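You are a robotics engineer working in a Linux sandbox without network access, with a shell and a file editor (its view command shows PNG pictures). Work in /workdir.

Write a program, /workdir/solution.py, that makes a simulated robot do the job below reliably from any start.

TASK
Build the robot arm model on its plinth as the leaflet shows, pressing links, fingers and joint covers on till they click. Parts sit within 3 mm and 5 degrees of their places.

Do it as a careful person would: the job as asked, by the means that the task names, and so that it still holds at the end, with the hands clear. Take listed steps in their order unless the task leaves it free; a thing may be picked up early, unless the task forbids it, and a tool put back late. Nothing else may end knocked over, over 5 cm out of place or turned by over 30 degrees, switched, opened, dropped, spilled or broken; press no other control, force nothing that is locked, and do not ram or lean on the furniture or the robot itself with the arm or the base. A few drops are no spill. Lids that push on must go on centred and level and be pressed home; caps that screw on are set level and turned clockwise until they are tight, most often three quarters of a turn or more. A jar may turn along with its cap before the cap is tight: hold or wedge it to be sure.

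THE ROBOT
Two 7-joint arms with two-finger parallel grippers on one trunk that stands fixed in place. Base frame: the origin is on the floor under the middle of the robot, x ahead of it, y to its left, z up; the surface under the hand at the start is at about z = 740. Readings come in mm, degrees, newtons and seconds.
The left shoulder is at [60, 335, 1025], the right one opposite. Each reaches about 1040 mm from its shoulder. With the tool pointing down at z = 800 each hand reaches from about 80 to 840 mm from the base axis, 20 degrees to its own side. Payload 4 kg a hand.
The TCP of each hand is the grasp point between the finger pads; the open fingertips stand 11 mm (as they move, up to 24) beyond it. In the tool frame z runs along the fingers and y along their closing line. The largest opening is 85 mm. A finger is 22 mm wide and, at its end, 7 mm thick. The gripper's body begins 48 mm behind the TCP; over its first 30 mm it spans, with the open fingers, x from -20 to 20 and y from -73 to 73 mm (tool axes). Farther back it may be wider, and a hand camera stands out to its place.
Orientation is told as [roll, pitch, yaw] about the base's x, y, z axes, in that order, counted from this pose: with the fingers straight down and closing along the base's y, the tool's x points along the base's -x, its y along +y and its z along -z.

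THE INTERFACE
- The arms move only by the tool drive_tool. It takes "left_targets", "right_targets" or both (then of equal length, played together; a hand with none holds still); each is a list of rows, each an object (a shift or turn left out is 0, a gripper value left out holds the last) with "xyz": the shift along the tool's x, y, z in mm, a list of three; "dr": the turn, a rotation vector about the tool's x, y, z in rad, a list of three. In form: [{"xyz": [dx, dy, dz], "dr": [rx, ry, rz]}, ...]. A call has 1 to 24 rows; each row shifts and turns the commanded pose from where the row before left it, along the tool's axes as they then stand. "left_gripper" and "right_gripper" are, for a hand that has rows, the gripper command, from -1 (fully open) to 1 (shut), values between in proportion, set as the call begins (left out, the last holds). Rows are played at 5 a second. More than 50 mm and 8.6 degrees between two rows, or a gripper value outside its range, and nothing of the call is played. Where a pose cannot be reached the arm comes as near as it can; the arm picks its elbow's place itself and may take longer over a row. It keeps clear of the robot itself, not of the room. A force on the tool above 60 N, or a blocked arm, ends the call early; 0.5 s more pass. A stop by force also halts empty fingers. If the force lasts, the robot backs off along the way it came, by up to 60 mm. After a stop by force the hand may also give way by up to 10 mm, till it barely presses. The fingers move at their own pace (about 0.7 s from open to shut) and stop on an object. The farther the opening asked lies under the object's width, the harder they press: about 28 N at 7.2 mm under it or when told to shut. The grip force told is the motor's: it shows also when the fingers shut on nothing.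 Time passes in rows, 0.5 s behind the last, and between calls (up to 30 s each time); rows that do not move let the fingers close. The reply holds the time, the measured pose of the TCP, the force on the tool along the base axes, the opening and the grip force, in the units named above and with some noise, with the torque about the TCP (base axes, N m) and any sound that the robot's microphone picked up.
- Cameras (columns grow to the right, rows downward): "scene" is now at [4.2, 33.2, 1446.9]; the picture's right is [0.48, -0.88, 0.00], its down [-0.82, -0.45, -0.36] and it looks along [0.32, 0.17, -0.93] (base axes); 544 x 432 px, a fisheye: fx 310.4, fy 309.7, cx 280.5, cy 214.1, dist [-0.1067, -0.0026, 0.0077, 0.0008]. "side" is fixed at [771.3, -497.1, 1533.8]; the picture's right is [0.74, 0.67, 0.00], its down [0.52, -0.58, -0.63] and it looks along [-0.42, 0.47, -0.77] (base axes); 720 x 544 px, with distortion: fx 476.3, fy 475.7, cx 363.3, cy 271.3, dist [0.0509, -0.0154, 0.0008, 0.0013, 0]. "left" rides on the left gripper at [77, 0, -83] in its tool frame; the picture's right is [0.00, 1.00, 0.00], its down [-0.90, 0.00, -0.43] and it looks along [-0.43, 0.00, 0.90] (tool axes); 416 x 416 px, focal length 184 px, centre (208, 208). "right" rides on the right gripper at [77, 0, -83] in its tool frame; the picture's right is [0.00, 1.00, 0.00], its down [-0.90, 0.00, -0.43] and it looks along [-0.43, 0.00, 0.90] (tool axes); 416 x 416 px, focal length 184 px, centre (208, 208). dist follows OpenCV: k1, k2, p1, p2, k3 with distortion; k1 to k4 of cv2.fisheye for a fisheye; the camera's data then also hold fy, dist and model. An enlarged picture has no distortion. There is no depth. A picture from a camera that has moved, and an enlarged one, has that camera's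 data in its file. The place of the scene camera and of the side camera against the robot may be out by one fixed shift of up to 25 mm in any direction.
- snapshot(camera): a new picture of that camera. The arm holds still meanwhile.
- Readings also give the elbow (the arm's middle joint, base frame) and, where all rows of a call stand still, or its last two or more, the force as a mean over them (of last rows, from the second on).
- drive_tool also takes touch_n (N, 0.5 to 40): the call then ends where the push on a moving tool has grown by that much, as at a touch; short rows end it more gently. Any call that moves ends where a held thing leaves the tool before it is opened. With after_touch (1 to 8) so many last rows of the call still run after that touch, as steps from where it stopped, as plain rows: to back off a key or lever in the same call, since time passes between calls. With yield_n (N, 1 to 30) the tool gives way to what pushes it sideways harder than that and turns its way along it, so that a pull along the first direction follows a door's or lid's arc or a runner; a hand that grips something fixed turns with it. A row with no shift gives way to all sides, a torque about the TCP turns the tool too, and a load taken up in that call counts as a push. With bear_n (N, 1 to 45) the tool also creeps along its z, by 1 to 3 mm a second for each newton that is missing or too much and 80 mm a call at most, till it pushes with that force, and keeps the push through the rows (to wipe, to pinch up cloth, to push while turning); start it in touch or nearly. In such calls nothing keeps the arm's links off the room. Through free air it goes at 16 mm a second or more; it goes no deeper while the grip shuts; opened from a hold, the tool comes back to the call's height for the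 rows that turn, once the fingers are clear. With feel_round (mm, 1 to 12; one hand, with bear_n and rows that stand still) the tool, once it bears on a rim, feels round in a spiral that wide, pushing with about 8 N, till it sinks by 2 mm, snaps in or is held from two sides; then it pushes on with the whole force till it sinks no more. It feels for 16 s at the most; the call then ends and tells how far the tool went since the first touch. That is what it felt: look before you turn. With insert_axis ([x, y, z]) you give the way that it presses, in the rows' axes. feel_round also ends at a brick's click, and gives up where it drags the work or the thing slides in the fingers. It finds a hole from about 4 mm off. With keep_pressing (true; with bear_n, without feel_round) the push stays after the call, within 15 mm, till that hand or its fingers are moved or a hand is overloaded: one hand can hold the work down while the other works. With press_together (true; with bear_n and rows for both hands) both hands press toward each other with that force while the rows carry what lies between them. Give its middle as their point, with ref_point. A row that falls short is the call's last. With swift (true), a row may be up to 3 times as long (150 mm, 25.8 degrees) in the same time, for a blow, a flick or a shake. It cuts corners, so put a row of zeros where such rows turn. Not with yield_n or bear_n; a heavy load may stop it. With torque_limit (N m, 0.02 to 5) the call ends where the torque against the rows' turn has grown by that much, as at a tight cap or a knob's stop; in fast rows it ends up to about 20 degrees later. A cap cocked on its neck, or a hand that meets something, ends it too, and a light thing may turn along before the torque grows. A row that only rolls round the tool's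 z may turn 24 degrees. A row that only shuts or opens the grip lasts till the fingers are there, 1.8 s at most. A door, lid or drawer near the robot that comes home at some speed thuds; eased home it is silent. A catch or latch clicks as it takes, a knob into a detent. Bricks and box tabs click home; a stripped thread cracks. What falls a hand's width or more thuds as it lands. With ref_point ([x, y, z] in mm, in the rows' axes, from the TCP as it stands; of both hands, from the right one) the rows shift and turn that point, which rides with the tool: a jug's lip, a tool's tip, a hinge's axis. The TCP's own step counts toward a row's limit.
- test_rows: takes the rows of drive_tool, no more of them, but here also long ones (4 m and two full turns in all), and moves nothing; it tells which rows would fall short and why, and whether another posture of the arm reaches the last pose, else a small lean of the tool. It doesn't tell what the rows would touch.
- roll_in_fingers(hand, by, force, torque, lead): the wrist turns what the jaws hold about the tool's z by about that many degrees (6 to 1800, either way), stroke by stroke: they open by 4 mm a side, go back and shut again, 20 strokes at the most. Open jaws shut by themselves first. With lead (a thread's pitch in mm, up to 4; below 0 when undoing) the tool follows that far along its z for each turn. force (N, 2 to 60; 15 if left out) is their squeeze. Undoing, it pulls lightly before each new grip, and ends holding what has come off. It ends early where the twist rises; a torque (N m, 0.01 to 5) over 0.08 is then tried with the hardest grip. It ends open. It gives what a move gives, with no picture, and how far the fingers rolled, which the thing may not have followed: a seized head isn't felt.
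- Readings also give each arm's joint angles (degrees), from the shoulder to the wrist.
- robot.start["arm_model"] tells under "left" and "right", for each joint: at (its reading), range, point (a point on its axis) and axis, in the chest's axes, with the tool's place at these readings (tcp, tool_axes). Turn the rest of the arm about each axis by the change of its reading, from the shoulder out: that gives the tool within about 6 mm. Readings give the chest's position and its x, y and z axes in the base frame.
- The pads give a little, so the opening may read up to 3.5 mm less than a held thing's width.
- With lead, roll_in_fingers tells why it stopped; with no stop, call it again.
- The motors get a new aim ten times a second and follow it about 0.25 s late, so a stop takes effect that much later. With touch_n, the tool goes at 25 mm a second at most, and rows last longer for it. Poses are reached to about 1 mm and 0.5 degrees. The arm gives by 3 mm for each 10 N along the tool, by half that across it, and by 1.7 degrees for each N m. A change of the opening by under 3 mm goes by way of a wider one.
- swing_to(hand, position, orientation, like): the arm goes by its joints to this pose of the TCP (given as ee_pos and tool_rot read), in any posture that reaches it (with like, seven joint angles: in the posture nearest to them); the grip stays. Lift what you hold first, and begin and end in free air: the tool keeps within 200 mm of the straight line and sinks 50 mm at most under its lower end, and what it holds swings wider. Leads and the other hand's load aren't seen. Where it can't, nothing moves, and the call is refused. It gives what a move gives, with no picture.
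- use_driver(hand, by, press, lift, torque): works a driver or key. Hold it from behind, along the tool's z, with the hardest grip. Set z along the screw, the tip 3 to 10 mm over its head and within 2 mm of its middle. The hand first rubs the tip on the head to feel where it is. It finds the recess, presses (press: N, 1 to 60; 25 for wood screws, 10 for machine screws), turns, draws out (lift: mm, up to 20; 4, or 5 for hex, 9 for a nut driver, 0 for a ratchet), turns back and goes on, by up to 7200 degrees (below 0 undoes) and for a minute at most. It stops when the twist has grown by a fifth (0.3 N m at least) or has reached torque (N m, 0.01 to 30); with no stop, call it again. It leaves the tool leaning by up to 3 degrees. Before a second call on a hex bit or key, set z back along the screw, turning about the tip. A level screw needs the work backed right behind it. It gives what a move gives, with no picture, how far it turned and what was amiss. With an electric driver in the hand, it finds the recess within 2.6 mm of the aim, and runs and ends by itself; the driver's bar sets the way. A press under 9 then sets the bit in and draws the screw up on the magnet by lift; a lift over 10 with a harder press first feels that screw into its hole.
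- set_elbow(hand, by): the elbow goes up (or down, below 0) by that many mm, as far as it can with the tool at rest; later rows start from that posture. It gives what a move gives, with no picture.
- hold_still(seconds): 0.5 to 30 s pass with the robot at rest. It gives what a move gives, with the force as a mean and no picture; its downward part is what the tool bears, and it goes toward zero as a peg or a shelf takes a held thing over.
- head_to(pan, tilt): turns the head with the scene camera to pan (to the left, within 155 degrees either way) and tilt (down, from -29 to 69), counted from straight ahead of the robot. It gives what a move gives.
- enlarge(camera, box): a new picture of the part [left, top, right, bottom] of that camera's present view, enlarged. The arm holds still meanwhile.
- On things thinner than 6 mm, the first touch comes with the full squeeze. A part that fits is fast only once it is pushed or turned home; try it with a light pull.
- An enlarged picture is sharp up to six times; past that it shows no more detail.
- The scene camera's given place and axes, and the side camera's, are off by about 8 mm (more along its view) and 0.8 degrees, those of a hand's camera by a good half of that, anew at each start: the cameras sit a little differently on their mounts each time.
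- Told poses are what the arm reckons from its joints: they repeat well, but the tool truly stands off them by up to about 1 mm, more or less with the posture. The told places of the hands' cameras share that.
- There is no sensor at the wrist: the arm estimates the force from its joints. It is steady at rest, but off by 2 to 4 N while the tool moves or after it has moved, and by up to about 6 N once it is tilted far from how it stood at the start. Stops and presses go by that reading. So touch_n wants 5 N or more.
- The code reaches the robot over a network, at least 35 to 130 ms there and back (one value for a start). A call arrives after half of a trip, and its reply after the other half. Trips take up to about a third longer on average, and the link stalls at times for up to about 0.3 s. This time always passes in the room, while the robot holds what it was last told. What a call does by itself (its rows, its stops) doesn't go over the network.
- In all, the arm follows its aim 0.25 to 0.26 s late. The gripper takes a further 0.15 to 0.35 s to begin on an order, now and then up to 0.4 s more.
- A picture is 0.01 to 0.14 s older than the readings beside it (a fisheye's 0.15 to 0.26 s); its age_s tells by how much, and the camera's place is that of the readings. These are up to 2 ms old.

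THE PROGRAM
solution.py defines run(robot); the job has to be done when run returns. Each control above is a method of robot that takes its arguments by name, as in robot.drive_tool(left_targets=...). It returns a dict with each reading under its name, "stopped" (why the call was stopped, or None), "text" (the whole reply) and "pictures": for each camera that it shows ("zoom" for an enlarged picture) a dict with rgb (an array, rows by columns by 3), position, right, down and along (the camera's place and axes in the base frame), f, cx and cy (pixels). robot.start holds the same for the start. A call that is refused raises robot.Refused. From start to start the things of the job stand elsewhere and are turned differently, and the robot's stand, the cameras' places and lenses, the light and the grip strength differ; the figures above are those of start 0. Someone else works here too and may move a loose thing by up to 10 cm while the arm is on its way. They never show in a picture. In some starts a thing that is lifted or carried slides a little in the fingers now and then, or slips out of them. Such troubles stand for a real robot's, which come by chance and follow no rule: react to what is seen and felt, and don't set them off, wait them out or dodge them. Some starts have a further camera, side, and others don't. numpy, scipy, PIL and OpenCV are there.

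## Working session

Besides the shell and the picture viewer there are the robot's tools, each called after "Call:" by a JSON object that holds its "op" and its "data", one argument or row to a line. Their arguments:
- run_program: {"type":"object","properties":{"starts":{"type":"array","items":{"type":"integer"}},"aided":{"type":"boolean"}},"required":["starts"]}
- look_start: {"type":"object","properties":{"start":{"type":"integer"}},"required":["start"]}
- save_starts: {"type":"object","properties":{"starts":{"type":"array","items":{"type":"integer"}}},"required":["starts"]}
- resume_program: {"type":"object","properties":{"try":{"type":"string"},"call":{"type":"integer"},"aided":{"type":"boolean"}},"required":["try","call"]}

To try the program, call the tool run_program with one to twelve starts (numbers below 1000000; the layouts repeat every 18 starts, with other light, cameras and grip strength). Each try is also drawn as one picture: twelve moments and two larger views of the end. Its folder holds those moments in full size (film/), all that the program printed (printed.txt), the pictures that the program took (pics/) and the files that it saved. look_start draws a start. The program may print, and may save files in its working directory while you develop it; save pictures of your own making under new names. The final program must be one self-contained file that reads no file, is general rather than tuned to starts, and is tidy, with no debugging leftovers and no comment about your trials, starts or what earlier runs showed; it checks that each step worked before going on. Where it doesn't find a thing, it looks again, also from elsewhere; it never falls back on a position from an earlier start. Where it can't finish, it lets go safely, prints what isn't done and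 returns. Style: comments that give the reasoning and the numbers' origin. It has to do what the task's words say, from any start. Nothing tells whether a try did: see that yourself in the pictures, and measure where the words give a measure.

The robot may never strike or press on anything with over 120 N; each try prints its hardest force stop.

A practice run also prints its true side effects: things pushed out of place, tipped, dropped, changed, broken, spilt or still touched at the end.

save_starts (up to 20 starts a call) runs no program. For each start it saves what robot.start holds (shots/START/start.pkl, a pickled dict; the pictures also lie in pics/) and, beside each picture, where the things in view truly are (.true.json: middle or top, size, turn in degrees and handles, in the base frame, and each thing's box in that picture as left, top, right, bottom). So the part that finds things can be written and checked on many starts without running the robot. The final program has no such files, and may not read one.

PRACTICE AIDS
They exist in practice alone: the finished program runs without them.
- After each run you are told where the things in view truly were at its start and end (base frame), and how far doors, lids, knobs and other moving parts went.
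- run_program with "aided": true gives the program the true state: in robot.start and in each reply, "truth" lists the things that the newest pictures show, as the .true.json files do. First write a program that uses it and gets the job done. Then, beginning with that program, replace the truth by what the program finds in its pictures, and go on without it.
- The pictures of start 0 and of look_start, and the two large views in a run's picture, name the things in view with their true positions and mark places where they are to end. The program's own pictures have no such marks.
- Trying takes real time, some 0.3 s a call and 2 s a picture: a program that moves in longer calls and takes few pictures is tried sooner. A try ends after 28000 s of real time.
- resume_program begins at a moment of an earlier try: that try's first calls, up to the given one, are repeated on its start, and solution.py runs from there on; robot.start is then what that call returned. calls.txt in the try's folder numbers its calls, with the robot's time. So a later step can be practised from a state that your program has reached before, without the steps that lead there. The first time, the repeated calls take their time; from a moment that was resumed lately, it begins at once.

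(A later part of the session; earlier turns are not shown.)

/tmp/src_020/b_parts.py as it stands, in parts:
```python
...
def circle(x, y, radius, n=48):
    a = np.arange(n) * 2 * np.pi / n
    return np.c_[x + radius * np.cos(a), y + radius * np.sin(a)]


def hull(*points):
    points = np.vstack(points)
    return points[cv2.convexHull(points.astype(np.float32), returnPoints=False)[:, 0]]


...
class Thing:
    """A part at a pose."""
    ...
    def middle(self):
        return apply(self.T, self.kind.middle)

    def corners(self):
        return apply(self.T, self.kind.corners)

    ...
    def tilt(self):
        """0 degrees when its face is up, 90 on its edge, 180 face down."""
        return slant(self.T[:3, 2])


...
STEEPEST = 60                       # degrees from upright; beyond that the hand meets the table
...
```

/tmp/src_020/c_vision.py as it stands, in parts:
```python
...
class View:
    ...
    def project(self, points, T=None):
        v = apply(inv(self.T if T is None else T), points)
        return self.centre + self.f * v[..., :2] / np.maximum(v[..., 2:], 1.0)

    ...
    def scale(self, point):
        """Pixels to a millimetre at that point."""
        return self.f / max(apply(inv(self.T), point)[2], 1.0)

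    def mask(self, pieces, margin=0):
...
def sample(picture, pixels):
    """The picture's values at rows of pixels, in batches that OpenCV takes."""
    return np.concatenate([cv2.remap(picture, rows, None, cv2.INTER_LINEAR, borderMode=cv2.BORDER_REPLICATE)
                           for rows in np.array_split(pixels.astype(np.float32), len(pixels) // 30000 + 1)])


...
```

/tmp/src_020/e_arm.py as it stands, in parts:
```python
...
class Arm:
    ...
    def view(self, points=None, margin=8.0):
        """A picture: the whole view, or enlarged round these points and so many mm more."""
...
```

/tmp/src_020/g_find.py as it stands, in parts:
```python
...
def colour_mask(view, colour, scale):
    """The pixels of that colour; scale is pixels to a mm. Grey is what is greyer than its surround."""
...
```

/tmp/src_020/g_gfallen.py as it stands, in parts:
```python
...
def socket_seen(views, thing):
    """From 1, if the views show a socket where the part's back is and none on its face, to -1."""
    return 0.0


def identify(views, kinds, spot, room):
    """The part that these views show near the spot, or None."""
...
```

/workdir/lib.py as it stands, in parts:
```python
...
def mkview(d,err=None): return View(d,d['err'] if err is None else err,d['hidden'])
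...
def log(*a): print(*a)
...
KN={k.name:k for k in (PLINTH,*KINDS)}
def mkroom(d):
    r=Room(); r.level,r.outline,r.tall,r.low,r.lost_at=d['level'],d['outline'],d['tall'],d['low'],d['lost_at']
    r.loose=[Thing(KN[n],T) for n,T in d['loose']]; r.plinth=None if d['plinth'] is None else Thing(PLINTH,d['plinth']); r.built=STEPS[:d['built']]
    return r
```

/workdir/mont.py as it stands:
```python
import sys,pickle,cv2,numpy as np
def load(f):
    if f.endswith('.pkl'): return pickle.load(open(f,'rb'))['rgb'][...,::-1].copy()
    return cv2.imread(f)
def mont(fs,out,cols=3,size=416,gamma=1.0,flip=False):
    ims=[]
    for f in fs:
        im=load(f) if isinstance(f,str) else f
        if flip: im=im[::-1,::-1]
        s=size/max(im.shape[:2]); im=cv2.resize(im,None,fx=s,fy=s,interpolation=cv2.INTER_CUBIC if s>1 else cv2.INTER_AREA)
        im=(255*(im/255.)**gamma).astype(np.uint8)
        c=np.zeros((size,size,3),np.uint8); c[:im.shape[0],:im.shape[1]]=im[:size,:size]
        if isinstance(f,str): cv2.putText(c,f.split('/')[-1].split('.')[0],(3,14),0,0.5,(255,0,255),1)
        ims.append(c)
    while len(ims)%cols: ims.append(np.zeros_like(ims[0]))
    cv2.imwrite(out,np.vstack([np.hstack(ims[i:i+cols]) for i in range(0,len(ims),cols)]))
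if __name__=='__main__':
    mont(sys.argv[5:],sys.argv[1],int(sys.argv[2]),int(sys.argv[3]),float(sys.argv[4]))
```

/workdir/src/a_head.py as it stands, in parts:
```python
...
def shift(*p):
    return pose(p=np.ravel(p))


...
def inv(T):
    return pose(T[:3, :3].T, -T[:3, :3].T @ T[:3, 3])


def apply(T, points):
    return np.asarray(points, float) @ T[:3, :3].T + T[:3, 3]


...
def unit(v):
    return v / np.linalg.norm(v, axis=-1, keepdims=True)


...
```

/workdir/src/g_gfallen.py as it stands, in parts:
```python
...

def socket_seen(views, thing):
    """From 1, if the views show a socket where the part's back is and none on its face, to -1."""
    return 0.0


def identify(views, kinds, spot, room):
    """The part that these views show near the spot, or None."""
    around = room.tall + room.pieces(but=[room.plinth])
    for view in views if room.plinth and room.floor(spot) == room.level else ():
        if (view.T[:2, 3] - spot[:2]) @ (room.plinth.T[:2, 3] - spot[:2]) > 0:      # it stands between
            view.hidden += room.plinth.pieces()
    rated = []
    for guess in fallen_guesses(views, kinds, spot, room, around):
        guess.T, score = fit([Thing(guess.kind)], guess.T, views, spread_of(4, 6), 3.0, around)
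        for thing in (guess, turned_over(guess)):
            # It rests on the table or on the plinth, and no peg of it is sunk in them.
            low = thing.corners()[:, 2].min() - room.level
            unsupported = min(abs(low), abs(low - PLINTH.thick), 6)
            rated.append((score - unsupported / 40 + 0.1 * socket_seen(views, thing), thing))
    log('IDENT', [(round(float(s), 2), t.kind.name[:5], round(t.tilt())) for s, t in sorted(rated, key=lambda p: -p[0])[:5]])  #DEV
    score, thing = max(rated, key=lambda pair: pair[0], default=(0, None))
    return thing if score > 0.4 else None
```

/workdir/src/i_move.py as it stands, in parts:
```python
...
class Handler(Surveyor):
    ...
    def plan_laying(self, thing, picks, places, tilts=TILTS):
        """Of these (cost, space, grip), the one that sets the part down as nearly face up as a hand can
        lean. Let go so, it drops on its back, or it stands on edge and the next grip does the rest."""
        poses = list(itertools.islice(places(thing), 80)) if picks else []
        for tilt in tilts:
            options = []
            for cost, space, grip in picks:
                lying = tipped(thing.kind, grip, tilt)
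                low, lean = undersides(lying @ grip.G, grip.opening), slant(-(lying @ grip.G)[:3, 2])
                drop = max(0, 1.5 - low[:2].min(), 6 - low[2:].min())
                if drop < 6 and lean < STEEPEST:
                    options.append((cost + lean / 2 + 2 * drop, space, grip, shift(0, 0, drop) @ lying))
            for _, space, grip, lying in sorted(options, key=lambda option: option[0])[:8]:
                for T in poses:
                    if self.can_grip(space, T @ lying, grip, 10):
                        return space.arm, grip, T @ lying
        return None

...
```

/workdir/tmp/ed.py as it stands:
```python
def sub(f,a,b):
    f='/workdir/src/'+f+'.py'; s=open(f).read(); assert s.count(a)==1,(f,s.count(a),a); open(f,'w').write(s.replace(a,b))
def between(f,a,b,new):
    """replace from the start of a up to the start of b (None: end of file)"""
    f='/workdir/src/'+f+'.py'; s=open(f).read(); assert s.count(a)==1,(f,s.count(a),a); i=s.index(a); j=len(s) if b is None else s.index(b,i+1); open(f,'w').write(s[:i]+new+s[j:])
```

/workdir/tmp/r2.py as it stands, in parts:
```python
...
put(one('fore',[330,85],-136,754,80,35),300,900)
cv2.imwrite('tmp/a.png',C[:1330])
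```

Call:
{"op": "run_program", "data": {
  "starts": [2,12,15],
  "aided": true
}}

```text
start 2: the program ran to its end; ended at 964 s after 450 calls; force stops 0; side effects: model upper on the floor; picture: runs/020_start2/film.png
truly, at the start (base frame, mm): model plinth middle [422.0, -190.0, 753.0], turned -13.0 degrees; shoulder post middle [366.0, 27.0, 755.0], turned -58.0 degrees; upper arm link middle [354.0, 208.0, 753.0], turned 105.0 degrees; forearm link middle [549.0, 48.0, 752.0], turned -82.0 degrees; gripper body middle [284.0, -123.0, 751.0], turned -179.0 degrees; gripper finger middle [493.0, -320.0, 746.0], turned -3.0 degrees; gripper finger middle [524.0, -59.0, 746.0], turned 97.0 degrees; large joint cover middle [611.0, -354.0, 746.0], turned 173.0 degrees; medium joint cover middle [552.0, -220.0, 746.0], turned -100.0 degrees; small joint cover middle [450.0, -77.0, 746.0], turned -59.0 degrees; robot model leaflet middle [769.0, -88.0, 873.0], turned -85.0 degrees
truly, at the end (base frame, mm): model plinth middle [422.0, -190.0, 753.0], turned -13.0 degrees; shoulder post middle [366.0, 27.0, 755.0], turned -58.0 degrees; upper arm link middle [262.0, 849.0, 23.0], turned -22.0 degrees; forearm link middle [549.0, 48.0, 752.0], turned -82.0 degrees; gripper body middle [284.0, -123.0, 751.0], turned -179.0 degrees; gripper finger middle [620.0, -258.0, 746.0], turned -4.0 degrees; gripper finger middle [524.0, -59.0, 746.0], turned 97.0 degrees; large joint cover middle [443.0, 123.0, 746.0], turned -85.0 degrees; medium joint cover middle [552.0, -220.0, 746.0], turned -100.0 degrees; small joint cover middle [450.0, -77.0, 746.0], turned -59.0 degrees; robot model leaflet middle [769.0, -88.0, 873.0], turned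 -85.0 degrees; orange t-shirt middle [453.0, -616.0, 756.0], its own corners (two of the hem, then the upper outer ends) [[313.0, -707.0, 742.0], [425.0, -579.0, 741.0], [474.0, -584.0, 745.0], [256.0, -637.0, 749.0]], the middle of its top edge [442.0, -510.0, 743.0], 33% lying open
Traceback (most recent call last):
  File "solution.py", line 2192, in run
    thing=next(t for t in room.loose if t.kind is kind)
StopIteration

start 12: the program ran to its end; ended at 1012 s after 435 calls; force stops 0; side effects: none; picture: runs/020_start12/film.png
truly, at the start (base frame, mm): model plinth middle [483.0, -61.0, 753.0], turned 61.0 degrees; shoulder post middle [414.0, 108.0, 755.0], turned -104.0 degrees; upper arm link middle [360.0, 310.0, 753.0], turned -90.0 degrees; forearm link middle [642.0, 303.0, 752.0], turned -172.0 degrees; gripper body middle [580.0, -310.0, 751.0], turned -3.0 degrees; gripper finger middle [474.0, -240.0, 746.0], turned 26.0 degrees; gripper finger middle [353.0, -264.0, 746.0], turned 99.0 degrees; large joint cover middle [572.0, 121.0, 746.0], turned -13.0 degrees; medium joint cover middle [398.0, -194.0, 746.0], turned 176.0 degrees; small joint cover middle [638.0, -207.0, 746.0], turned -110.0 degrees; orange t-shirt middle [503.0, -466.0, 756.0], its own corners (two of the hem, then the upper outer ends) [[363.0, -557.0, 742.0], [474.0, -429.0, 741.0], [524.0, -434.0, 745.0], [306.0, -487.0, 749.0]], the middle of its top edge [492.0, -360.0, 743.0], 33% lying open; robot model leaflet middle [794.0, 26.0, 873.0], turned -97.0 degrees
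truly, at the end (base frame, mm): model plinth middle [483.0, -61.0, 753.0], turned 61.0 degrees; shoulder post middle [414.0, 108.0, 755.0], turned -104.0 degrees; upper arm link middle [360.0, 310.0, 753.0], turned -90.0 degrees; forearm link middle [642.0, 303.0, 752.0], turned -172.0 degrees; gripper body middle [593.0, -279.0, 751.0], turned -2.0 degrees; gripper finger middle [486.0, -239.0, 746.0], turned 138.0 degrees; gripper finger middle [353.0, -264.0, 746.0], turned 99.0 degrees; large joint cover middle [572.0, 121.0, 746.0], turned -13.0 degrees; medium joint cover middle [398.0, -194.0, 746.0], turned 176.0 degrees; small joint cover middle [613.0, -24.0, 746.0], turned -154.0 degrees; orange t-shirt middle [503.0, -466.0, 756.0], its own corners (two of the hem, then the upper outer ends) [[363.0, -557.0, 742.0], [474.0, -429.0, 741.0], [524.0, -434.0, 745.0], [306.0, -487.0, 749.0]], the middle of its top edge [492.0, -360.0, 743.0], 33% lying open; robot model leaflet middle [794.0, 26.0, 873.0], turned -97.0 degrees

start 15: the program ran to its end; ended at 966 s after 461 calls; force stops 0; side effects: none; picture: runs/020_start15/film.png
truly, at the start (base frame, mm): model plinth middle [407.0, -139.0, 753.0], turned -111.0 degrees; shoulder post middle [489.0, 48.0, 755.0], turned 172.0 degrees; upper arm link middle [351.0, 143.0, 753.0], turned -76.0 degrees; forearm link middle [574.0, 224.0, 752.0], turned -88.0 degrees; gripper body middle [544.0, -142.0, 751.0], turned -29.0 degrees; gripper finger middle [607.0, 52.0, 746.0], turned -135.0 degrees; gripper finger middle [641.0, -70.0, 746.0], turned 124.0 degrees; large joint cover middle [312.0, 26.0, 746.0], turned 171.0 degrees; medium joint cover middle [372.0, -9.0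, 746.0], turned 91.0 degrees; small joint cover middle [455.0, -319.0, 746.0], turned -115.0 degrees; orange t-shirt middle [503.0, -566.0, 756.0], its own corners (two of the hem, then the upper outer ends) [[363.0, -657.0, 742.0], [475.0, -529.0, 741.0], [524.0, -534.0, 745.0], [306.0, -587.0, 749.0]], the middle of its top edge [492.0, -460.0, 743.0], 33% lying open
truly, at the end (base frame, mm): model plinth middle [407.0, -139.0, 753.0], turned -111.0 degrees; shoulder post middle [479.0, 1.0, 755.0], turned 166.0 degrees; upper arm link middle [351.0, 143.0, 753.0], turned -76.0 degrees; forearm link middle [574.0, 224.0, 752.0], turned -88.0 degrees; gripper body middle [567.0, -136.0, 751.0], turned 46.0 degrees; gripper finger middle [602.0, 51.0, 746.0], turned 106.0 degrees; gripper finger middle [641.0, -70.0, 746.0], turned 124.0 degrees; large joint cover middle [384.0, 53.0, 745.0], turned 16.0 degrees; medium joint cover middle [372.0, -9.0, 746.0], turned 91.0 degrees; small joint cover middle [321.0, -251.0, 746.0], turned 38.0 degrees; robot model leaflet middle [808.0, -93.0, 873.0], turned -91.0 degrees
```

```bash
cd /workdir && for s in 2 12 15; do echo == $s; grep -v '^   #' runs/020_start$s/log.txt | grep -v '^IDENT\|^CAL\|^SURV\|^BEAR' | cut -c1-190; done
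```

```text
== 2
TIP finger (90,) ('left', 90)
LOOK finger 22 [ 493.07 -319.7   745.68] -2.7 moved 0.6 TRUTH d [ 0.1  0.3 -0.3] yaw -3.0 tilt 0
EXAMINE [ 512.9  -298.69  751.68] 4 ('finger', 90, array([ 510.27, -322.65,  746.33]), 'low', np.float64(-0.2), 'TRUTH d [ 0.3  0.4 -0.7] yaw -96.0 tilt 90') 
TIP finger (180, 155, 135, 120, 110, 104) ('left', 155)
   REFUSED swing_to it found no way there; nothing moved
EXAMINE [ 550.17 -298.71  751.68] 4 ('finger', 178, array([ 545.03, -297.48,  745.69]), 'low', np.float64(-0.2), 'TRUTH d [ 0.   0.5 -0.3] yaw -3.0 tilt 0') 
TIDY
CARRY finger right Grip w 18 lean 60 44 tilt 178 76 [ 545.03 -297.48  745.69] -> [ 618.65 -275.88  766.68]
EXAMINE [ 618.69 -275.83  751.68] 4 ('finger', 0, array([ 619.75, -256.99,  745.37]), 'low', np.float64(-0.4), 'TRUTH d [-0.3  1.  -0.6] yaw -4.0 tilt 180') 
TIP large cover (90,) ('left', 90)
LOOK large cover 22 [ 611.37 -354.21  745.18] 1.3 moved 0.8 TRUTH d [ 0.4 -0.2 -0.8] yaw 173.0 tilt 0
EXAMINE [445.63 125.96 751.68] 4 ('large cover', 90, array([445.95, 125.61, 758.09]), 'low', np.float64(-0.6), 'TRUTH d [-0.1 -0.4 -0.9] yaw -179.0 tilt 90') 
TIP large cover (180, 155, 135, 120, 110, 104) ('left', 155)
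EXAMINE [445.57  86.55 751.68] 4 ('large cover', 180, array([445.79,  85.22, 744.57]), 'low', np.float64(-0.7), 'TRUTH d [-0.2  0.2 -0.4] yaw -176.0 tilt 180') 
TIDY
CARRY large cover left Grip w 38 lean 42 56 tilt 180 82 [445.79  85.22 744.57] -> [427.23 112.37 759.17]
EXAMINE [427.01 112.32 751.68] 4 ('large cover', 90, array([427.84, 110.44, 758.21]), 'low', np.float64(-0.5), 'TRUTH d [-0.2  0.4 -0.8] yaw -54.0 tilt 90') 
CARRY large cover left Grip w 38 lean 42 23 tilt 90 25 [427.84 110.44 758.21] -> [441.66 122.61 752.4 ]
EXAMINE [441.62 122.29 751.68] 4 ('large cover', 0, array([442.96, 123.25, 744.52]), 'low', np.float64(-0.7), 'TRUTH d [-0.   0.2 -1.5] yaw -85.0 tilt 0') 
TIP upper arm (90,) ('left', 90)
LOOK upper arm 22 [354.69 207.3  747.68] 104.5 moved 2.6 TRUTH d [ 0.7 -0.7 -0.3] yaw 105.0 tilt 0
EXAMINE [409.   220.48 751.68] 4 None []
TIDY
STRAYS blue 0 []
STRAYS blue 1 []
STRAYS blue 2 []
STRAYS blue 3 []
STRAYS blue 4 []
STRAYS blue 5 []
STRAYS blue 6 []
STRAYS blue 7 []
STRAYS blue 8 []
STRAYS blue 9 []
STRAYS blue 10 []
STRAYS blue 11 []
STRAYS blue 12 []
STRAYS blue 13 []
TIP medium cover (90,) ('left', 90)
LOOK medium cover 22 [ 552.45 -219.93  745.18] -2.5 moved 1.1 TRUTH d [ 0.5  0.1 -0.8] yaw -100.0 tilt 0
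TIDY
STRAYS blue 0 []
STRAYS blue 1 []
STRAYS blue 2 []
STRAYS blue 3 []
STRAYS blue 4 []
STRAYS blue 5 []
STRAYS blue 6 []
STRAYS blue 7 []
STRAYS blue 8 []
STRAYS blue 9 []
STRAYS blue 10 []
STRAYS blue 11 []
STRAYS blue 12 []
STRAYS blue 13 []
== 12
TIP finger (90,) ('left', 90)
LOOK finger 22 [ 473.65 -240.36  745.64] 26.1 moved 2.8 TRUTH d [-0.3 -0.4 -0.4] yaw 26.0 tilt 0
   REFUSED swing_to it found no way there; nothing moved
EXAMINE [ 441.25 -238.67  751.64] 4 ('finger', 88, array([ 448.52, -260.39,  746.32]), 'low', np.float64(-0.4), 'TRUTH d [-0.5 -0.4 -0.7] yaw -67.0 tilt 90') 
TIP finger (180, 155, 135, 120, 110, 104) ('right', 155)
EXAMINE [ 484.43 -237.97  751.64] 4 ('finger', 1, array([ 486.11, -239.91,  745.5 ]), 'low', np.float64(-0.4), 'TRUTH d [-0.9 -0.9 -0.5] yaw 138.0 tilt 180') 
TIDY
TIP small cover (90,) ('right', 90)
LOOK small cover 22 [ 637.18 -207.58  745.14] -9.9 moved 3.0 TRUTH d [-0.8 -0.6 -0.9] yaw -110.0 tilt 0
EXAMINE [ 613.38 -207.44  751.64] 4 ('small cover', 91, array([ 613.89, -207.55,  752.44]), 'low', np.float64(-0.2), 'TRUTH d [-0.1 -0.6 -0.6] yaw -160.0 tilt 90') 
TIP small cover (180, 155, 135, 120, 110, 104) ('left', 155)
EXAMINE [ 569.9  -209.51  751.64] 4 ('small cover', 1, array([ 568.14, -210.16,  744.93]), 'low', np.float64(-0.4), 'TRUTH d [-0.9 -0.2 -1.1] yaw 171.0 tilt 0') 
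TIDY
TIP forearm (90,) ('left', 90)
LOOK forearm 22 [641.8  303.24 746.64] -172.4 moved 6.0 TRUTH d [-0.2  0.2 -0.9] yaw -172.0 tilt 0
TIDY
TIP small cover (90,) ('left', 90)
LOOK small cover 22 [ 569.12 -209.49  745.14] 1.0 moved 1.1 TRUTH d [ 0.1  0.5 -0.9] yaw 171.0 tilt 0
EXAMINE [611.08 -41.61 751.64] 4 ('small cover', 90, array([611.24, -43.26, 752.39]), 'low', np.float64(-0.3), 'TRUTH d [-0.8 -1.3 -0.6] yaw 151.0 tilt 90') 
TIP small cover (180, 155, 135, 120, 110, 104) ('left', 155)
EXAMINE [613.28 -24.22 751.64] 4 ('small cover', 1, array([613.3 , -24.33, 744.81]), 'low', np.float64(-0.5), 'TRUTH d [ 0.3 -0.3 -1.2] yaw -154.0 tilt 0') 
TIDY
TIP gripper body (90,) ('right', 90)
LOOK gripper body 22 [ 580.   -310.68  746.64] -2.9 moved 5.2 TRUTH d [ 0.  -0.7 -0.4] yaw -3.0 tilt 0
EXAMINE [ 582.95 -271.91  751.64] 4 ('gripper body', 90, array([ 582.27, -272.55,  770.02]), 'low', np.float64(-0.1), 'TRUTH d [-0.7 -0.2  0. ] yaw -94.0 tilt 90') 
TIP gripper body (180, 155, 135, 120, 110, 104) ('right', 155)
EXAMINE [ 534.57 -245.18  751.64] 4 ('gripper body', 175, array([ 527.06, -245.32,  756.63]), 'low', np.float64(-0.2), 'TRUTH d [-0.3 -1.3 -0.4] yaw -94.0 tilt 175') 
TIDY
CARRY gripper body left Grip w 54 lean 43 56 tilt 175 76 [ 527.06 -245.32  756.63] -> [ 567.83 -279.82  772.6 ]
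EXAMINE [ 568.18 -279.58  751.64] 4 ('gripper body', 90, array([ 567.1 , -287.35,  769.79]), 'low', np.float64(-0.4), 'TRUTH d [-0.2 -0.3 -0.2] yaw -4.0 tilt 90') 
CARRY gripper body right Grip w 54 lean 12 53 tilt 90 25 [ 567.1  -287.35  769.79] -> [ 594.62 -280.8   761.25]
EXAMINE [ 594.49 -280.35  751.64] 4 ('gripper body', 0, array([ 592.78, -279.76,  746.38]), 'low', np.float64(-0.4), 'TRUTH d [-0.2 -0.8 -0.6] yaw -2.0 tilt 0') 
== 15
TIP finger (90,) ('left', 90)
LOOK finger 22 [607.9   51.76 746.  ] -135.4 moved 1.5 TRUTH d [ 0.9 -0.2  0. ] yaw -135.0 tilt 0
EXAMINE [596.98  27.   752.  ] 4 ('finger', 90, array([574.16,  39.04, 746.27]), 'low', np.float64(-0.6), 'TRUTH d [ 0.2  0.  -0.7] yaw -27.0 tilt 90') 
TIP finger (180, 155, 135, 120, 110, 104) ('left', 155)
EXAMINE [600.12  56.17 752.  ] 4 ('finger', 0, array([602.55,  50.01, 745.28]), 'low', np.float64(-0.8), 'TRUTH d [ 0.6 -1.  -0.7] yaw 106.0 tilt 180') 
TIDY
TIP large cover (90,) ('left', 90)
LOOK large cover 22 [311.03  26.1  745.5 ] 4.5 moved 1.2 TRUTH d [-1.   0.1 -0.5] yaw 171.0 tilt 0
EXAMINE [319.26  27.02 752.  ] 4 ('large cover', 90, array([319.29,  28.91, 758.24]), 'low', np.float64(-0.8), 'TRUTH d [ 0.3 -0.1 -0.8] yaw 95.0 tilt 90') 
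TIP large cover (180, 155, 135, 120, 110, 104) ('left', 155)
EXAMINE [383.27  52.75 752.  ] 4 ('large cover', 1, array([384.24,  52.23, 745.04]), 'low', np.float64(-0.6), 'TRUTH d [ 0.2 -0.8  0. ] yaw 16.0 tilt 180') 
TIDY
TIP shoulder post (90,) ('left', 90)
LOOK shoulder post 22 [488.99  47.24 750.  ] 172.3 moved 1.1 TRUTH d [-0.  -0.8  0.5] yaw 172.0 tilt 0
EXAMINE [502.91 108.18 752.  ] 4 ('shoulder post', 90, array([502.37, 107.71, 788.32]), 'low', np.float64(-0.7), 'TRUTH d [ -1.4 -11.7  -0.7] yaw 172.0 tilt 90') 
TIP shoulder post (180, 155, 135, 120, 110, 104) ('left', 180)
EXAMINE [481.5    2.95 752.  ] 4 ('shoulder post', 0, array([479.57,   0.13, 749.3 ]), 'low', np.float64(-0.8), 'TRUTH d [ 0.6 -0.9 -0.2] yaw 166.0 tilt 0') 
TIDY
TIP small cover (90,) ('left', 90)
LOOK small cover 22 [ 454.95 -319.5   745.5 ] -5.4 moved 2.4 TRUTH d [-0.  -0.5 -0.5] yaw -115.0 tilt 0
   REFUSED swing_to it found no way there; nothing moved
EXAMINE [ 283.39 -166.27  752.  ] 4 ('small cover', 1, array([ 276.63, -179.69,  744.95]), 'low', np.float64(-0.9), 'TRUTH d [ 0.6  0.3 -0. ] yaw 92.0 tilt 180') 
TIP small cover (180, 155, 135, 120, 110, 104) ('right', 104)
LOOK small cover 22 [ 276.87 -180.07  745.5 ] -12.4 moved 0.6 TRUTH d [ 0.9 -0.1  0.5] yaw 92.0 tilt 180
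EXAMINE [ 335.64 -264.51  752.  ] 4 ('small cover', 90, array([ 333.5 , -262.02,  752.21]), 'low', np.float64(-0.8), 'TRUTH d [ 0.5 -0.  -0.8] yaw 48.0 tilt 90') 
TIDY
CARRY small cover left Grip w 26 lean 36 29 tilt 90 25 [ 333.5  -262.02  752.21] -> [ 316.46 -250.19  751.87]
EXAMINE [ 316.81 -250.07  752.  ] 4 ('small cover', 0, array([ 321.48, -250.57,  744.91]), 'low', np.float64(-0.7), 'TRUTH d [ 0.5  0.4 -1.1] yaw 38.0 tilt 0') 
TIP gripper body (90,) ('right', 90)
LOOK gripper body 22 [ 544.72 -142.07  747.  ] -29.2 moved 1.5 TRUTH d [ 0.7 -0.1  0. ] yaw -29.0 tilt 0
EXAMINE [ 554.02 -179.99  752.  ] 4 ('gripper body', 90, array([ 546.04, -176.11,  759.97]), 'low', np.float64(-0.9), 'TRUTH d [ 0.2 -0.7 -1. ] yaw 152.0 tilt 90') 
TIP gripper body (180, 155, 135, 120, 110, 104) ('left', 180)
   REFUSED swing_to it found no way there; nothing moved
EXAMINE [ 570.22 -127.17  752.  ] 4 ('gripper body', 177, array([ 571.26, -125.97,  753.01]), 'low', np.float64(-2.0), 'TRUTH d [ 0.1  0.1 -1. ] yaw 63.0 tilt 177') 
TIDY
CARRY gripper body right Grip w 61 lean 54 50 tilt 177 76 [ 571.26 -125.97  753.01] -> [ 582.53 -125.79  767.72]
EXAMINE [ 582.21 -125.62  752.  ] 4 ('gripper body', 1, array([ 567.57, -136.56,  746.33]), 'low', np.float64(-1.0), 'TRUTH d [ 0.5 -0.6 -0.7] yaw 46.0 tilt 0') 
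```

```bash
cd /workdir && grep -n -A22 'TIP upper arm' runs/020_start2/log.txt | cut -c1-230
```

```text
273:TIP upper arm (90,) ('left', 90)
274-   #310 663.2 swing l 0  [300.6, 167.1, 803.6] [-0.3, 54.0, -144.9] F [-0.6, 1.4, 0.1] w 85.1 0.1 q [52, 62, -44, 131, 72, 89, 163]  
275-   #311 664.6 drive l 1 {'left_gripper': -0.43} [300.5, 167.2, 803.5] [-0.3, 54.0, -144.8] F [0.4, 1.7, 0.1] w 61.2 0.1 q [52, 62, -44, 131, 72, 89, 163]  
276-LOOK upper arm 22 [354.69 207.3  747.68] 104.5 moved 2.6 TRUTH d [ 0.7 -0.7 -0.3] yaw 105.0 tilt 0
277-   #313 666.3 drive l 4  [335.4, 192.2, 774.3] [-0.3, 54.0, -144.8] F [-0.9, 2.0, 0.9] w 61.2 0.1 q [47, 66, -39, 134, 82, 87, 161]  
278-   #314 668.0 drive l 2 {'touch_n': 9} [348.3, 202.1, 762.9] [-0.3, 54.0, -144.8] F [-1.2, 2.7, -0.1] w 61.2 0.1 q [45, 67, -37, 134, 85, 86, 160]  
279-   #315 669.7 drive l 1 {'left_gripper': 1.0} [348.6, 201.8, 762.3] [-0.3, 53.9, -144.8] F [-0.1, 0.1, -0.3] w 44.8 30.8 q [45, 67, -37, 134, 86, 86, 160]  
280-   #316 671.1 drive l 4  [348.2, 202.0, 808.2] [-0.2, 53.9, -144.7] F [-0.4, 0.8, 0.1] w 44.8 30.2 q [43, 59, -41, 136, 80, 86, 166]  
281-   #317 674.7 swing l 0  [366.3, 208.0, 821.5] [45.2, 26.0, -40.2] F [-1.9, 0.8, -0.7] w 43.9 28.9 q [29, 57, -41, 110, 59, 89, 123]  
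282-   #318 678.3 swing l 0  [384.7, 214.8, 835.6] [42.7, -11.2, 35.9] F [-0.5, 1.9, -0.5] w 43.9 29.0 q [14, 57, -41, 91, 42, 94, 69]  
283-   #319 682.2 swing l 0  [403.4, 221.5, 849.3] [22.0, -31.1, 123.0] F [-0.8, 1.1, -0.7] w 43.9 28.5 q [-5, 57, -44, 82, 26, 92, 6]  
284-   #320 685.9 swing l 0  [421.9, 227.6, 863.3] [-0.3, -36.0, -145.1] F [-0.4, 1.1, -1.5] w 43.9 28.2 q [-25, 52, -43, 90, 7, 74, -52]  
285-   #321 688.4 drive l 3 {'touch_n': 9} [421.7, 227.8, 825.4] [-0.2, -36.0, -145.2] F [-1.2, 1.5, 0.4] w 43.9 28.4 q [-24, 55, -41, 91, 8, 70, -50] stopped in row 3 (left hand): the force on the tool changed by as much as was a
286-   #322 689.6 drive l 1 {'left_gripper': -0.43} [421.7, 227.9, 825.3] [-0.2, -36.1, -145.1] F [-0.5, 1.6, -0.1] w 61.2 0.1 q [-24, 55, -41, 91, 8, 70, -50]  
287-   #323 691.7 drive l 7  [455.6, 251.3, 881.8] [-0.2, -36.0, -145.1] F [0.3, 0.1, -0.7] w 61.2 0.1 q [-24, 52, -41, 82, 6, 82, -49]  ['heard: thud']
288-   #324 694.7 swing l 0  [413.3, 343.7, 884.0] [0.2, -26.9, -89.8] F [0.8, 0.4, -1.3] w 61.2 0.1 q [-54, 33, -42, 114, -6, 48, -71]  ['heard: thud']
289-   #325 696.1 drive l 1 {'left_gripper': -1.0} [413.3, 343.6, 884.0] [0.2, -26.8, -89.9] F [0.9, 1.1, -0.7] w 85.1 0.1 q [-54, 33, -42, 114, -6, 48, -71]  
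290-   #327 698.5 swing l 0  [482.3, 283.1, 890.7] [3.7, -25.5, -140.8] F [-0.3, 0.4, 0.7] w 85.1 0.0 q [-30, 46, -42, 87, 9, 72, -51]  
291-   #328 700.5 swing l 0  [532.0, 215.9, 883.6] [-0.1, -26.6, -179.5] F [-1.9, 1.0, -0.1] w 85.1 0.0 q [-6, 59, -42, 60, 23, 96, -30]  
292-   #329 701.3 drive l 1 {'left_gripper': -1.0} [531.8, 216.1, 883.7] [0.0, -26.5, -179.5] F [-1.8, 1.4, 0.1] w 85.1 0.1 q [-6, 59, -42, 60, 23, 96, -30]  
293-   #331 704.6 swing l 0  [404.8, 96.6, 884.2] [0.0, -26.7, 90.4] F [-1.0, 2.0, -0.1] w 85.1 0.1 q [22, 46, -43, 89, 42, 85, 12]  
294-   #332 705.4 drive l 1 {'left_gripper': -1.0} [404.9, 96.8, 883.7] [0.1, -26.7, 90.5] F [-0.7, 1.5, 0.1] w 85.1 0.0 q [22, 46, -43, 89, 42, 85, 12]  
295-   #334 709.2 swing l 0  [397.9, 163.4, 878.2] [6.1, -9.8, 43.8] F [-0.3, -0.1, 1.2] w 85.1 0.1 q [4, 32, -45, 110, 38, 59, 67]  
```

```bash
cd /workdir && cat > tmp/t.py <<'EOF'
from lib import *
rows=[]
for f in sorted(glob.glob('runs/020*/ex*.pkl')):
    d=pickle.load(open(f,'rb'))
    if not d['found'] or KN[d['found'][0]].pegs: continue
    t=Thing(KN[d['found'][0]],d['found'][1]); tr=min(d['truth'],key=lambda x:np.linalg.norm(t.middle()-x['centre']))
    ims=[]
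    for v in map(mkview,d['views']):
        c=v.project(apply(t.T,(0,0,6))); r=26*v.scale(t.middle()); M=np.array([[80/r,0,80-c[0]*80/r],[0,80/r,80-c[1]*80/r]])
        im=cv2.warpAffine(v.rgb,M,(160,160)); ims.append((255*np.clip(im/255,0,1)**.55).astype(np.uint8)[...,::-1])
    row=np.hstack(ims).copy(); cv2.putText(row,'%s %s'%(f[9:-4],tr['tilt']),(2,12),0,.4,(0,0,255)); rows.append(row)
print(len(rows))
rows=rows[:16]; rows+= [rows[0]*0]*(len(rows)%2)
cv2.imwrite('tmp/a.png',np.hstack([np.vstack(rows[:len(rows)//2]),np.vstack(rows[len(rows)//2:])]))
EOF
python tmp/t.py
```

```text
20
```

View /workdir/tmp/a.png

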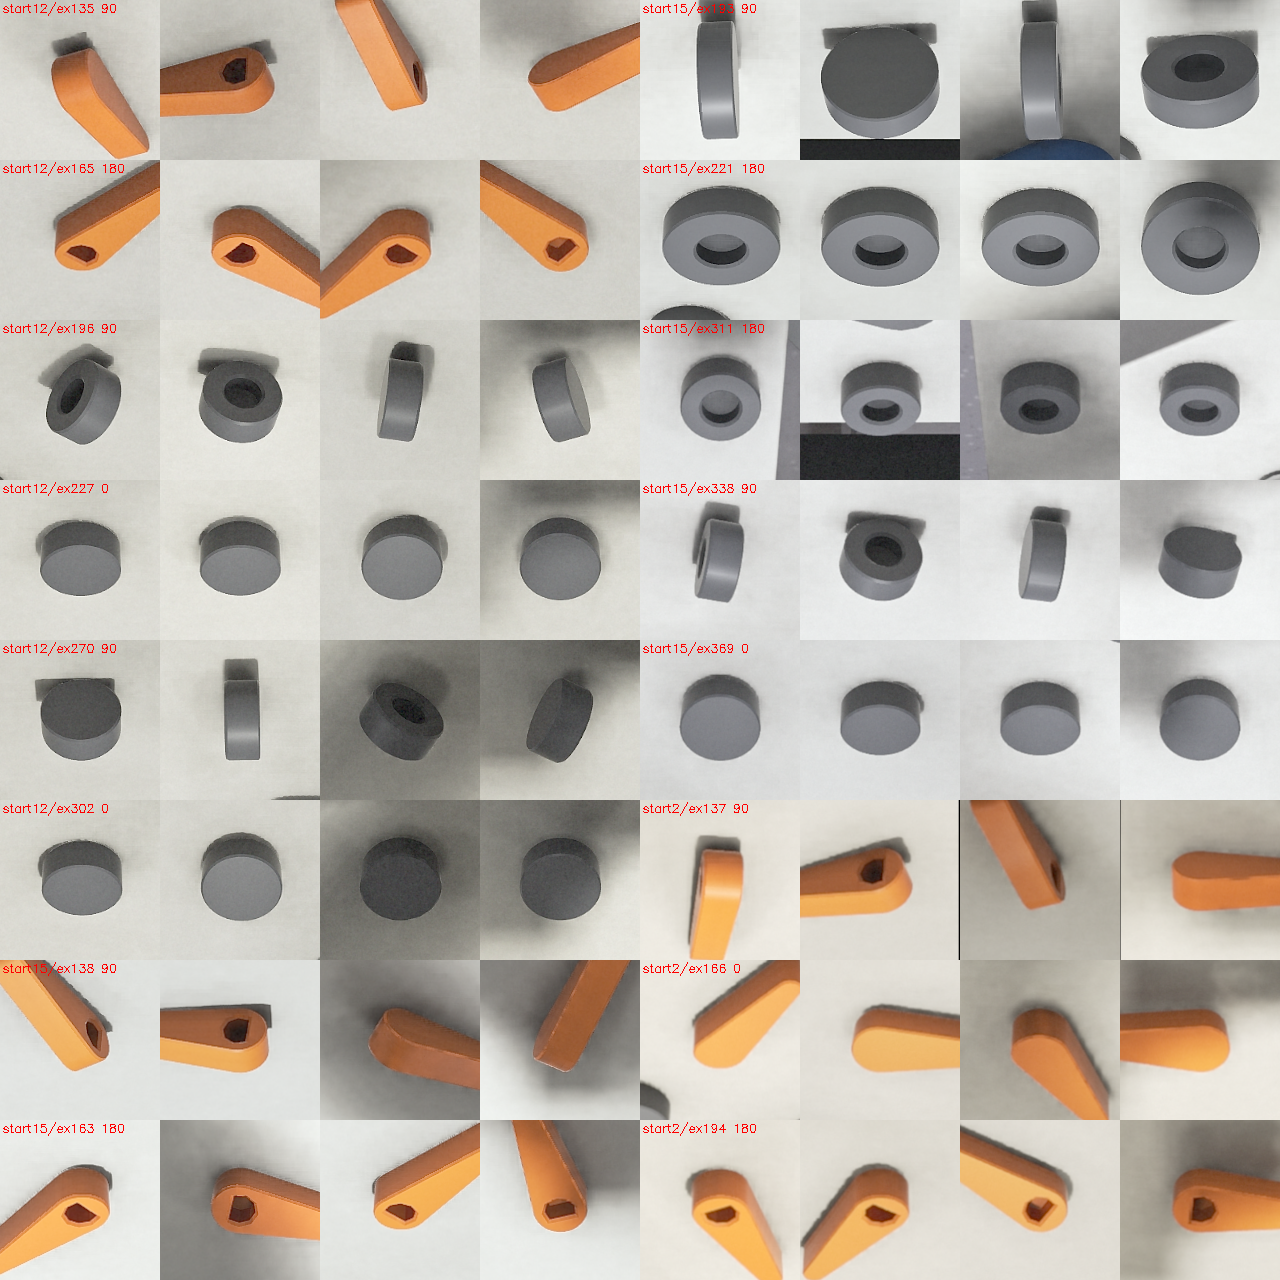

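```bash
cd /workdir && cat > tmp/t.py <<'EOF'
from lib import *
def dark(view,thing,r_in,r_out):
    sight=unit(apply(inv(thing.T),view.T[:3,3]))
    z=thing.kind.thick*(sight[2]>0)
    rings=np.array([np.c_[circle(0,0,r,24),np.full(24,z)] for r in (*np.linspace(.3,1,4)*r_in,r_out)])
    v=sample(cv2.GaussianBlur(view.rgb,(0,0),1).max(-1),view.project(apply(thing.T,rings)))+8
    return round(sight[2],1),round(float(np.log(np.median(v[-1])/np.percentile(v[:-1],15))),2)
for f in sorted(glob.glob('runs/020*/ex*.pkl')):
    d=pickle.load(open(f,'rb'))
    if not d['found']: continue
    t=Thing(KN[d['found'][0]],d['found'][1]); tr=min(d['truth'],key=lambda x:np.linalg.norm(t.middle()-x['centre']))
    rim=cv2.pointPolygonTest(hull(t.kind.solid[0][:,:2]).astype(np.float32),(0,0),True)
    print(f[9:-4],t.kind.name[:6],round(t.tilt()),tr['tilt'],[tuple(map(float,dark(mkview(v),t,0.45*rim,rim-1.8))) for v in d['views']])
EOF
python tmp/t.py
```

```text
start12/ex135 finger 88 90 [(0.4, 0.06), (-0.7, 1.47), (-0.2, 1.19), (0.5, 0.05)]
start12/ex165 finger 1 180 [(0.6, 1.41), (0.7, 1.69), (0.7, 1.36), (0.8, 1.24)]
start12/ex196 small  91 90 [(0.5, 1.02), (0.8, 0.93), (-0.1, 0.05), (-0.2, -0.02)]
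start12/ex227 small  1 0 [(0.7, -0.02), (0.6, -0.03), (0.8, -0.02), (0.8, -0.07)]
start12/ex270 small  90 90 [(-0.8, -0.01), (0.0, 0.19), (0.5, 0.63), (-0.3, 0.06)]
start12/ex302 small  1 0 [(0.6, -0.02), (0.8, -0.03), (0.8, 0.02), (0.8, 0.0)]
start12/ex334 grippe 90 90 [(0.4, 0.63), (-0.5, 1.49), (-0.5, 1.5), (0.7, 0.07)]
start12/ex371 grippe 175 175 [(-0.6, 1.62), (-0.6, 1.82), (-0.6, 1.81), (-0.8, 0.98)]
start12/ex403 grippe 90 90 [(0.8, 0.12), (0.7, 0.27), (-0.8, 1.57), (0.0, 0.09)]
start12/ex434 grippe 0 0 [(0.6, 1.13), (0.6, 1.27), (0.8, 0.96), (0.8, 0.8)]
start15/ex138 finger 90 90 [(-0.4, 1.27), (-0.8, 1.89), (0.5, 0.1), (0.3, 0.1)]
start15/ex163 finger 0 180 [(0.7, 1.43), (0.8, 1.51), (0.6, 1.23), (0.8, 1.4)]
start15/ex193 large  90 90 [(0.1, -0.13), (0.8, -0.02), (-0.0, 0.62), (-0.6, 0.74)]
start15/ex221 large  1 180 [(0.6, 1.55), (0.6, 1.68), (0.6, 1.45), (0.8, 1.25)]
start15/ex250 should 90 90 [(-0.9, 0.32), (-0.5, 0.5), (0.9, -0.02), (0.1, -0.04)]
start15/ex281 should 0 0 [(0.6, 1.42), (0.6, 1.46), (0.9, 1.07), (0.8, 0.97)]
start15/ex311 small  1 180 [(0.9, 1.35), (0.6, 1.73), (0.6, 1.09), (0.6, 1.28)]
start15/ex338 small  90 90 [(-0.1, 1.09), (-0.8, 1.03), (0.2, -0.02), (0.6, 0.04)]
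start15/ex369 small  0 0 [(0.8, -0.02), (0.6, -0.01), (0.6, -0.01), (0.8, 0.13)]
start15/ex398 grippe 90 90 [(0.4, 0.71), (-0.5, 1.5), (-0.7, 1.57), (0.3, 0.6)]
start15/ex426 grippe 177 177 [(-0.6, 1.88), (-0.8, 1.76), (-0.6, 1.77), (-0.7, 1.54)]
start15/ex459 grippe 1 0 [(0.6, 1.29), (0.8, 0.97), (0.7, 0.97), (0.9, 0.33)]
start2/ex137 finger 90 90 [(0.1, 0.23), (0.8, 1.75), (0.3, 0.95), (-0.5, 0.04)]
start2/ex166 finger 178 0 [(-0.6, -0.01), (-0.8, 0.0), (-0.6, 0.02), (-0.8, 0.03)]
start2/ex194 finger 0 180 [(0.6, 1.27), (0.6, 1.32), (0.8, 1.45), (0.8, 1.43)]
start2/ex226 large  90 90 [(-0.8, 0.84), (0.0, 0.12), (0.8, 0.0), (0.0, 0.28)]
start2/ex254 large  180 180 [(-0.6, 1.53), (-0.6, 1.72), (-0.6, 1.44), (-0.8, 1.21)]
start2/ex279 large  90 90 [(-0.4, 1.4), (-0.6, 1.14), (0.5, -0.02), (0.5, -0.05)]
start2/ex309 large  0 0 [(0.6, -0.04), (0.6, -0.04), (0.6, 0.02), (0.8, -0.01)]
```

```bash
cd /workdir/tmp && cat > e1.py <<'EOF'
from ed import *
between('g_gfallen','def socket_seen(','def identify(','''def right_way_round(view, thing):
    """From 1, if the view shows the pegs, or else the socket, on the side where they should be, to -1."""
    kind, pieces = thing.kind, thing.pieces()
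    if kind.pegs:
        pegs = view.mask(pieces) > view.mask([*pieces[:len(kind.solid)], *view.hidden], 2)
        coloured = colour_mask(view, kind.colour, view.scale(thing.middle()))[pegs]
        return (2.0 * coloured.sum() - pegs.sum()) / max(pegs.sum(), 60)
    sight = unit(apply(inv(thing.T), view.T[:3, 3]))[2]
    radii = np.array([0.15, 0.25, 0.35, 0.45, 0.82]) * kind.corners[:, 0].max()
    rings = np.array([np.c_[circle(0, 0, radius, 24), np.full(24, kind.thick * (sight > 0))] for radius in radii])
    value = sample(cv2.GaussianBlur(view.rgb, (0, 0), 1), view.project(apply(thing.T, rings))).max(-1) + 8
    # A socket's wall is at most half as bright as the back round it.
    darker = np.log(np.median(value[-1]) / np.percentile(value[:-1], 15))
    return np.clip(darker / 0.35 - 1, -1, 1) * -sight


''')
sub('g_gfallen','''            rated.append((score - unsupported / 40 + 0.1 * socket_seen(views, thing), thing))''','''            side = np.mean([right_way_round(view, thing) for view in views])
            rated.append((score - unsupported / 40 + 0.15 * side, thing))''')
sub('i_move','''                if drop < 6 and lean < STEEPEST:
                    options.append((cost + lean / 2 + 2 * drop, space, grip, shift(0, 0, drop) @ lying))''','''                height = Thing(thing.kind, lying).corners()[:, 2].max()
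                # A long part must not be left standing on end: it could fall any way.
                if drop < 6 and lean < STEEPEST and (height < 70 or tilt < 80):
                    over_grip = height - low[:2].mean()
                    options.append((cost + lean / 2 + 2 * drop + over_grip / 3, space, grip, shift(0, 0, drop) @ lying))''')
EOF
python e1.py && cat > t.py <<'EOF'
from lib import *
for f in sorted(glob.glob(sys.argv[1]+'/ex*.pkl')) if (sys:=__import__('sys')) else 0:
    d=pickle.load(open(f,'rb')); t0=time.time()
    print(f[9:-4],[(t['name'][:7],t['tilt']) for t in d['truth']],end=' ')
    t=identify([mkview(v) for v in d['views']],[KN[k] for k in d['kinds']],d['spot'],mkroom(d['room']))
EOF
cd .. && python tmp/t.py 'runs/020*' | cut -c1-170
```

```text
start12/ex135 [('gripper', 90)] IDENT [(0.78, 'finge', 88), (0.78, 'finge', 88), (0.65, 'finge', 92), (0.65, 'finge', 92), (0.38, 'finge', 15)]
start12/ex165 [('gripper', 180)] IDENT [(0.69, 'finge', 179), (0.68, 'finge', 179), (0.68, 'finge', 179), (0.68, 'finge', 179), (0.67, 'finge', 180)]
start12/ex196 [('small j', 90)] IDENT [(0.76, 'small', 89), (0.74, 'small', 90), (0.64, 'small', 91), (0.62, 'small', 90), (0.3, 'small', 93)]
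start12/ex227 [('small j', 0)] IDENT [(0.88, 'small', 1), (0.66, 'small', 179), (0.24, 'small', 25), (0.23, 'small', 28), (0.22, 'small', 26)]
start12/ex270 [('small j', 90)] IDENT [(0.67, 'small', 90), (0.66, 'small', 90), (0.66, 'small', 90), (0.57, 'small', 90), (0.56, 'small', 90)]
start12/ex302 [('small j', 0)] IDENT [(0.74, 'small', 1), (0.73, 'small', 1), (0.52, 'small', 179), (0.5, 'small', 179), (0.21, 'small', 58)]
start12/ex334 [('gripper', 90)] IDENT [(0.82, 'gripp', 90), (0.74, 'gripp', 90), (0.68, 'gripp', 90), (0.6, 'gripp', 90)]
start12/ex371 [('gripper', 175)] IDENT [(0.68, 'gripp', 175), (0.66, 'gripp', 175), (0.44, 'gripp', 5), (0.42, 'gripp', 5)]
start12/ex403 [('gripper', 90)] IDENT [(0.64, 'gripp', 90), (0.56, 'gripp', 90), (0.54, 'gripp', 90), (0.47, 'gripp', 90)]
start12/ex434 [('gripper', 0)] IDENT [(0.82, 'gripp', 0), (0.81, 'gripp', 0), (0.66, 'gripp', 180), (0.65, 'gripp', 180)]
start15/ex138 [('gripper', 90)] IDENT [(0.89, 'finge', 90), (0.88, 'finge', 90), (0.88, 'finge', 90), (0.76, 'finge', 90), (0.75, 'finge', 90)]
start15/ex163 [('gripper', 180)] IDENT [(1.03, 'finge', 180), (1.03, 'finge', 180), (1.02, 'finge', 180), (0.81, 'finge', 0), (0.81, 'finge', 0)]
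start15/ex193 [('large j', 90)] IDENT [(0.81, 'large', 90), (0.8, 'large', 90), (0.7, 'large', 90), (0.69, 'large', 90), (0.3, 'large', 92)]
start15/ex221 [('large j', 180)] IDENT [(0.85, 'large', 179), (0.64, 'large', 1), (0.14, 'large', 148), (0.14, 'large', 151), (0.12, 'large', 145)]
start15/ex250 [('shoulde', 90)] IDENT [(0.89, 'shoul', 90), (0.84, 'shoul', 90), (0.28, 'shoul', 93), (0.26, 'shoul', 87), (0.25, 'shoul', 95)]
start15/ex281 [('shoulde', 0)] IDENT [(0.93, 'shoul', 0), (0.93, 'shoul', 0), (0.8, 'shoul', 180), (0.8, 'shoul', 180), (0.7, 'shoul', 0)]
start15/ex311 [('small j', 180)] IDENT [(0.87, 'small', 179), (0.66, 'small', 1), (0.26, 'small', 144), (0.24, 'small', 58), (0.2, 'small', 106)]
start15/ex338 [('small j', 90)] IDENT [(0.9, 'small', 90), (0.78, 'small', 90), (0.38, 'small', 79), (0.31, 'small', 101), (0.22, 'small', 91)]
start15/ex369 [('small j', 0)] IDENT [(0.87, 'small', 0), (0.68, 'small', 180), (0.41, 'small', 8), (0.27, 'small', 18), (0.21, 'small', 172)]
start15/ex398 [('gripper', 90)] IDENT [(0.87, 'gripp', 90), (0.76, 'gripp', 90), (0.74, 'gripp', 90), (0.63, 'gripp', 90)]
start15/ex426 [('gripper', 177)] IDENT [(0.88, 'gripp', 177), (0.88, 'gripp', 177), (0.76, 'gripp', 3), (0.76, 'gripp', 3)]
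start15/ex459 [('gripper', 0)] IDENT [(0.84, 'gripp', 1), (0.83, 'gripp', 1), (0.68, 'gripp', 179), (0.67, 'gripp', 179)]
start2/ex137 [('gripper', 90)] IDENT [(0.85, 'finge', 90), (0.85, 'finge', 90), (0.85, 'finge', 90), (0.74, 'finge', 90), (0.74, 'finge', 90)]
start2/ex166 [('gripper', 0)] IDENT [(0.8, 'finge', 2), (0.8, 'finge', 1), (0.75, 'finge', 4), (0.75, 'finge', 4), (0.59, 'finge', 178)]
start2/ex194 [('gripper', 180)] IDENT [(0.98, 'finge', 180), (0.98, 'finge', 180), (0.98, 'finge', 179), (0.98, 'finge', 179), (0.76, 'finge', 0)]
start2/ex226 [('large j', 90)] IDENT [(0.82, 'large', 90), (0.82, 'large', 90), (0.81, 'large', 90), (0.7, 'large', 90), (0.7, 'large', 90)]
start2/ex254 [('large j', 180)] IDENT [(0.84, 'large', 180), (0.63, 'large', 0), (0.17, 'large', 153), (0.14, 'large', 150), (0.13, 'large', 148)]
start2/ex279 [('large j', 90)] IDENT [(0.84, 'large', 90), (0.83, 'large', 90), (0.83, 'large', 90), (0.69, 'large', 90), (0.68, 'large', 89)]
start2/ex309 [('large j', 0)] IDENT [(0.8, 'large', 0), (0.8, 'large', 0), (0.8, 'large', 0), (0.8, 'large', 0), (0.6, 'large', 180)]
start2/ex337 [] IDENT []
```

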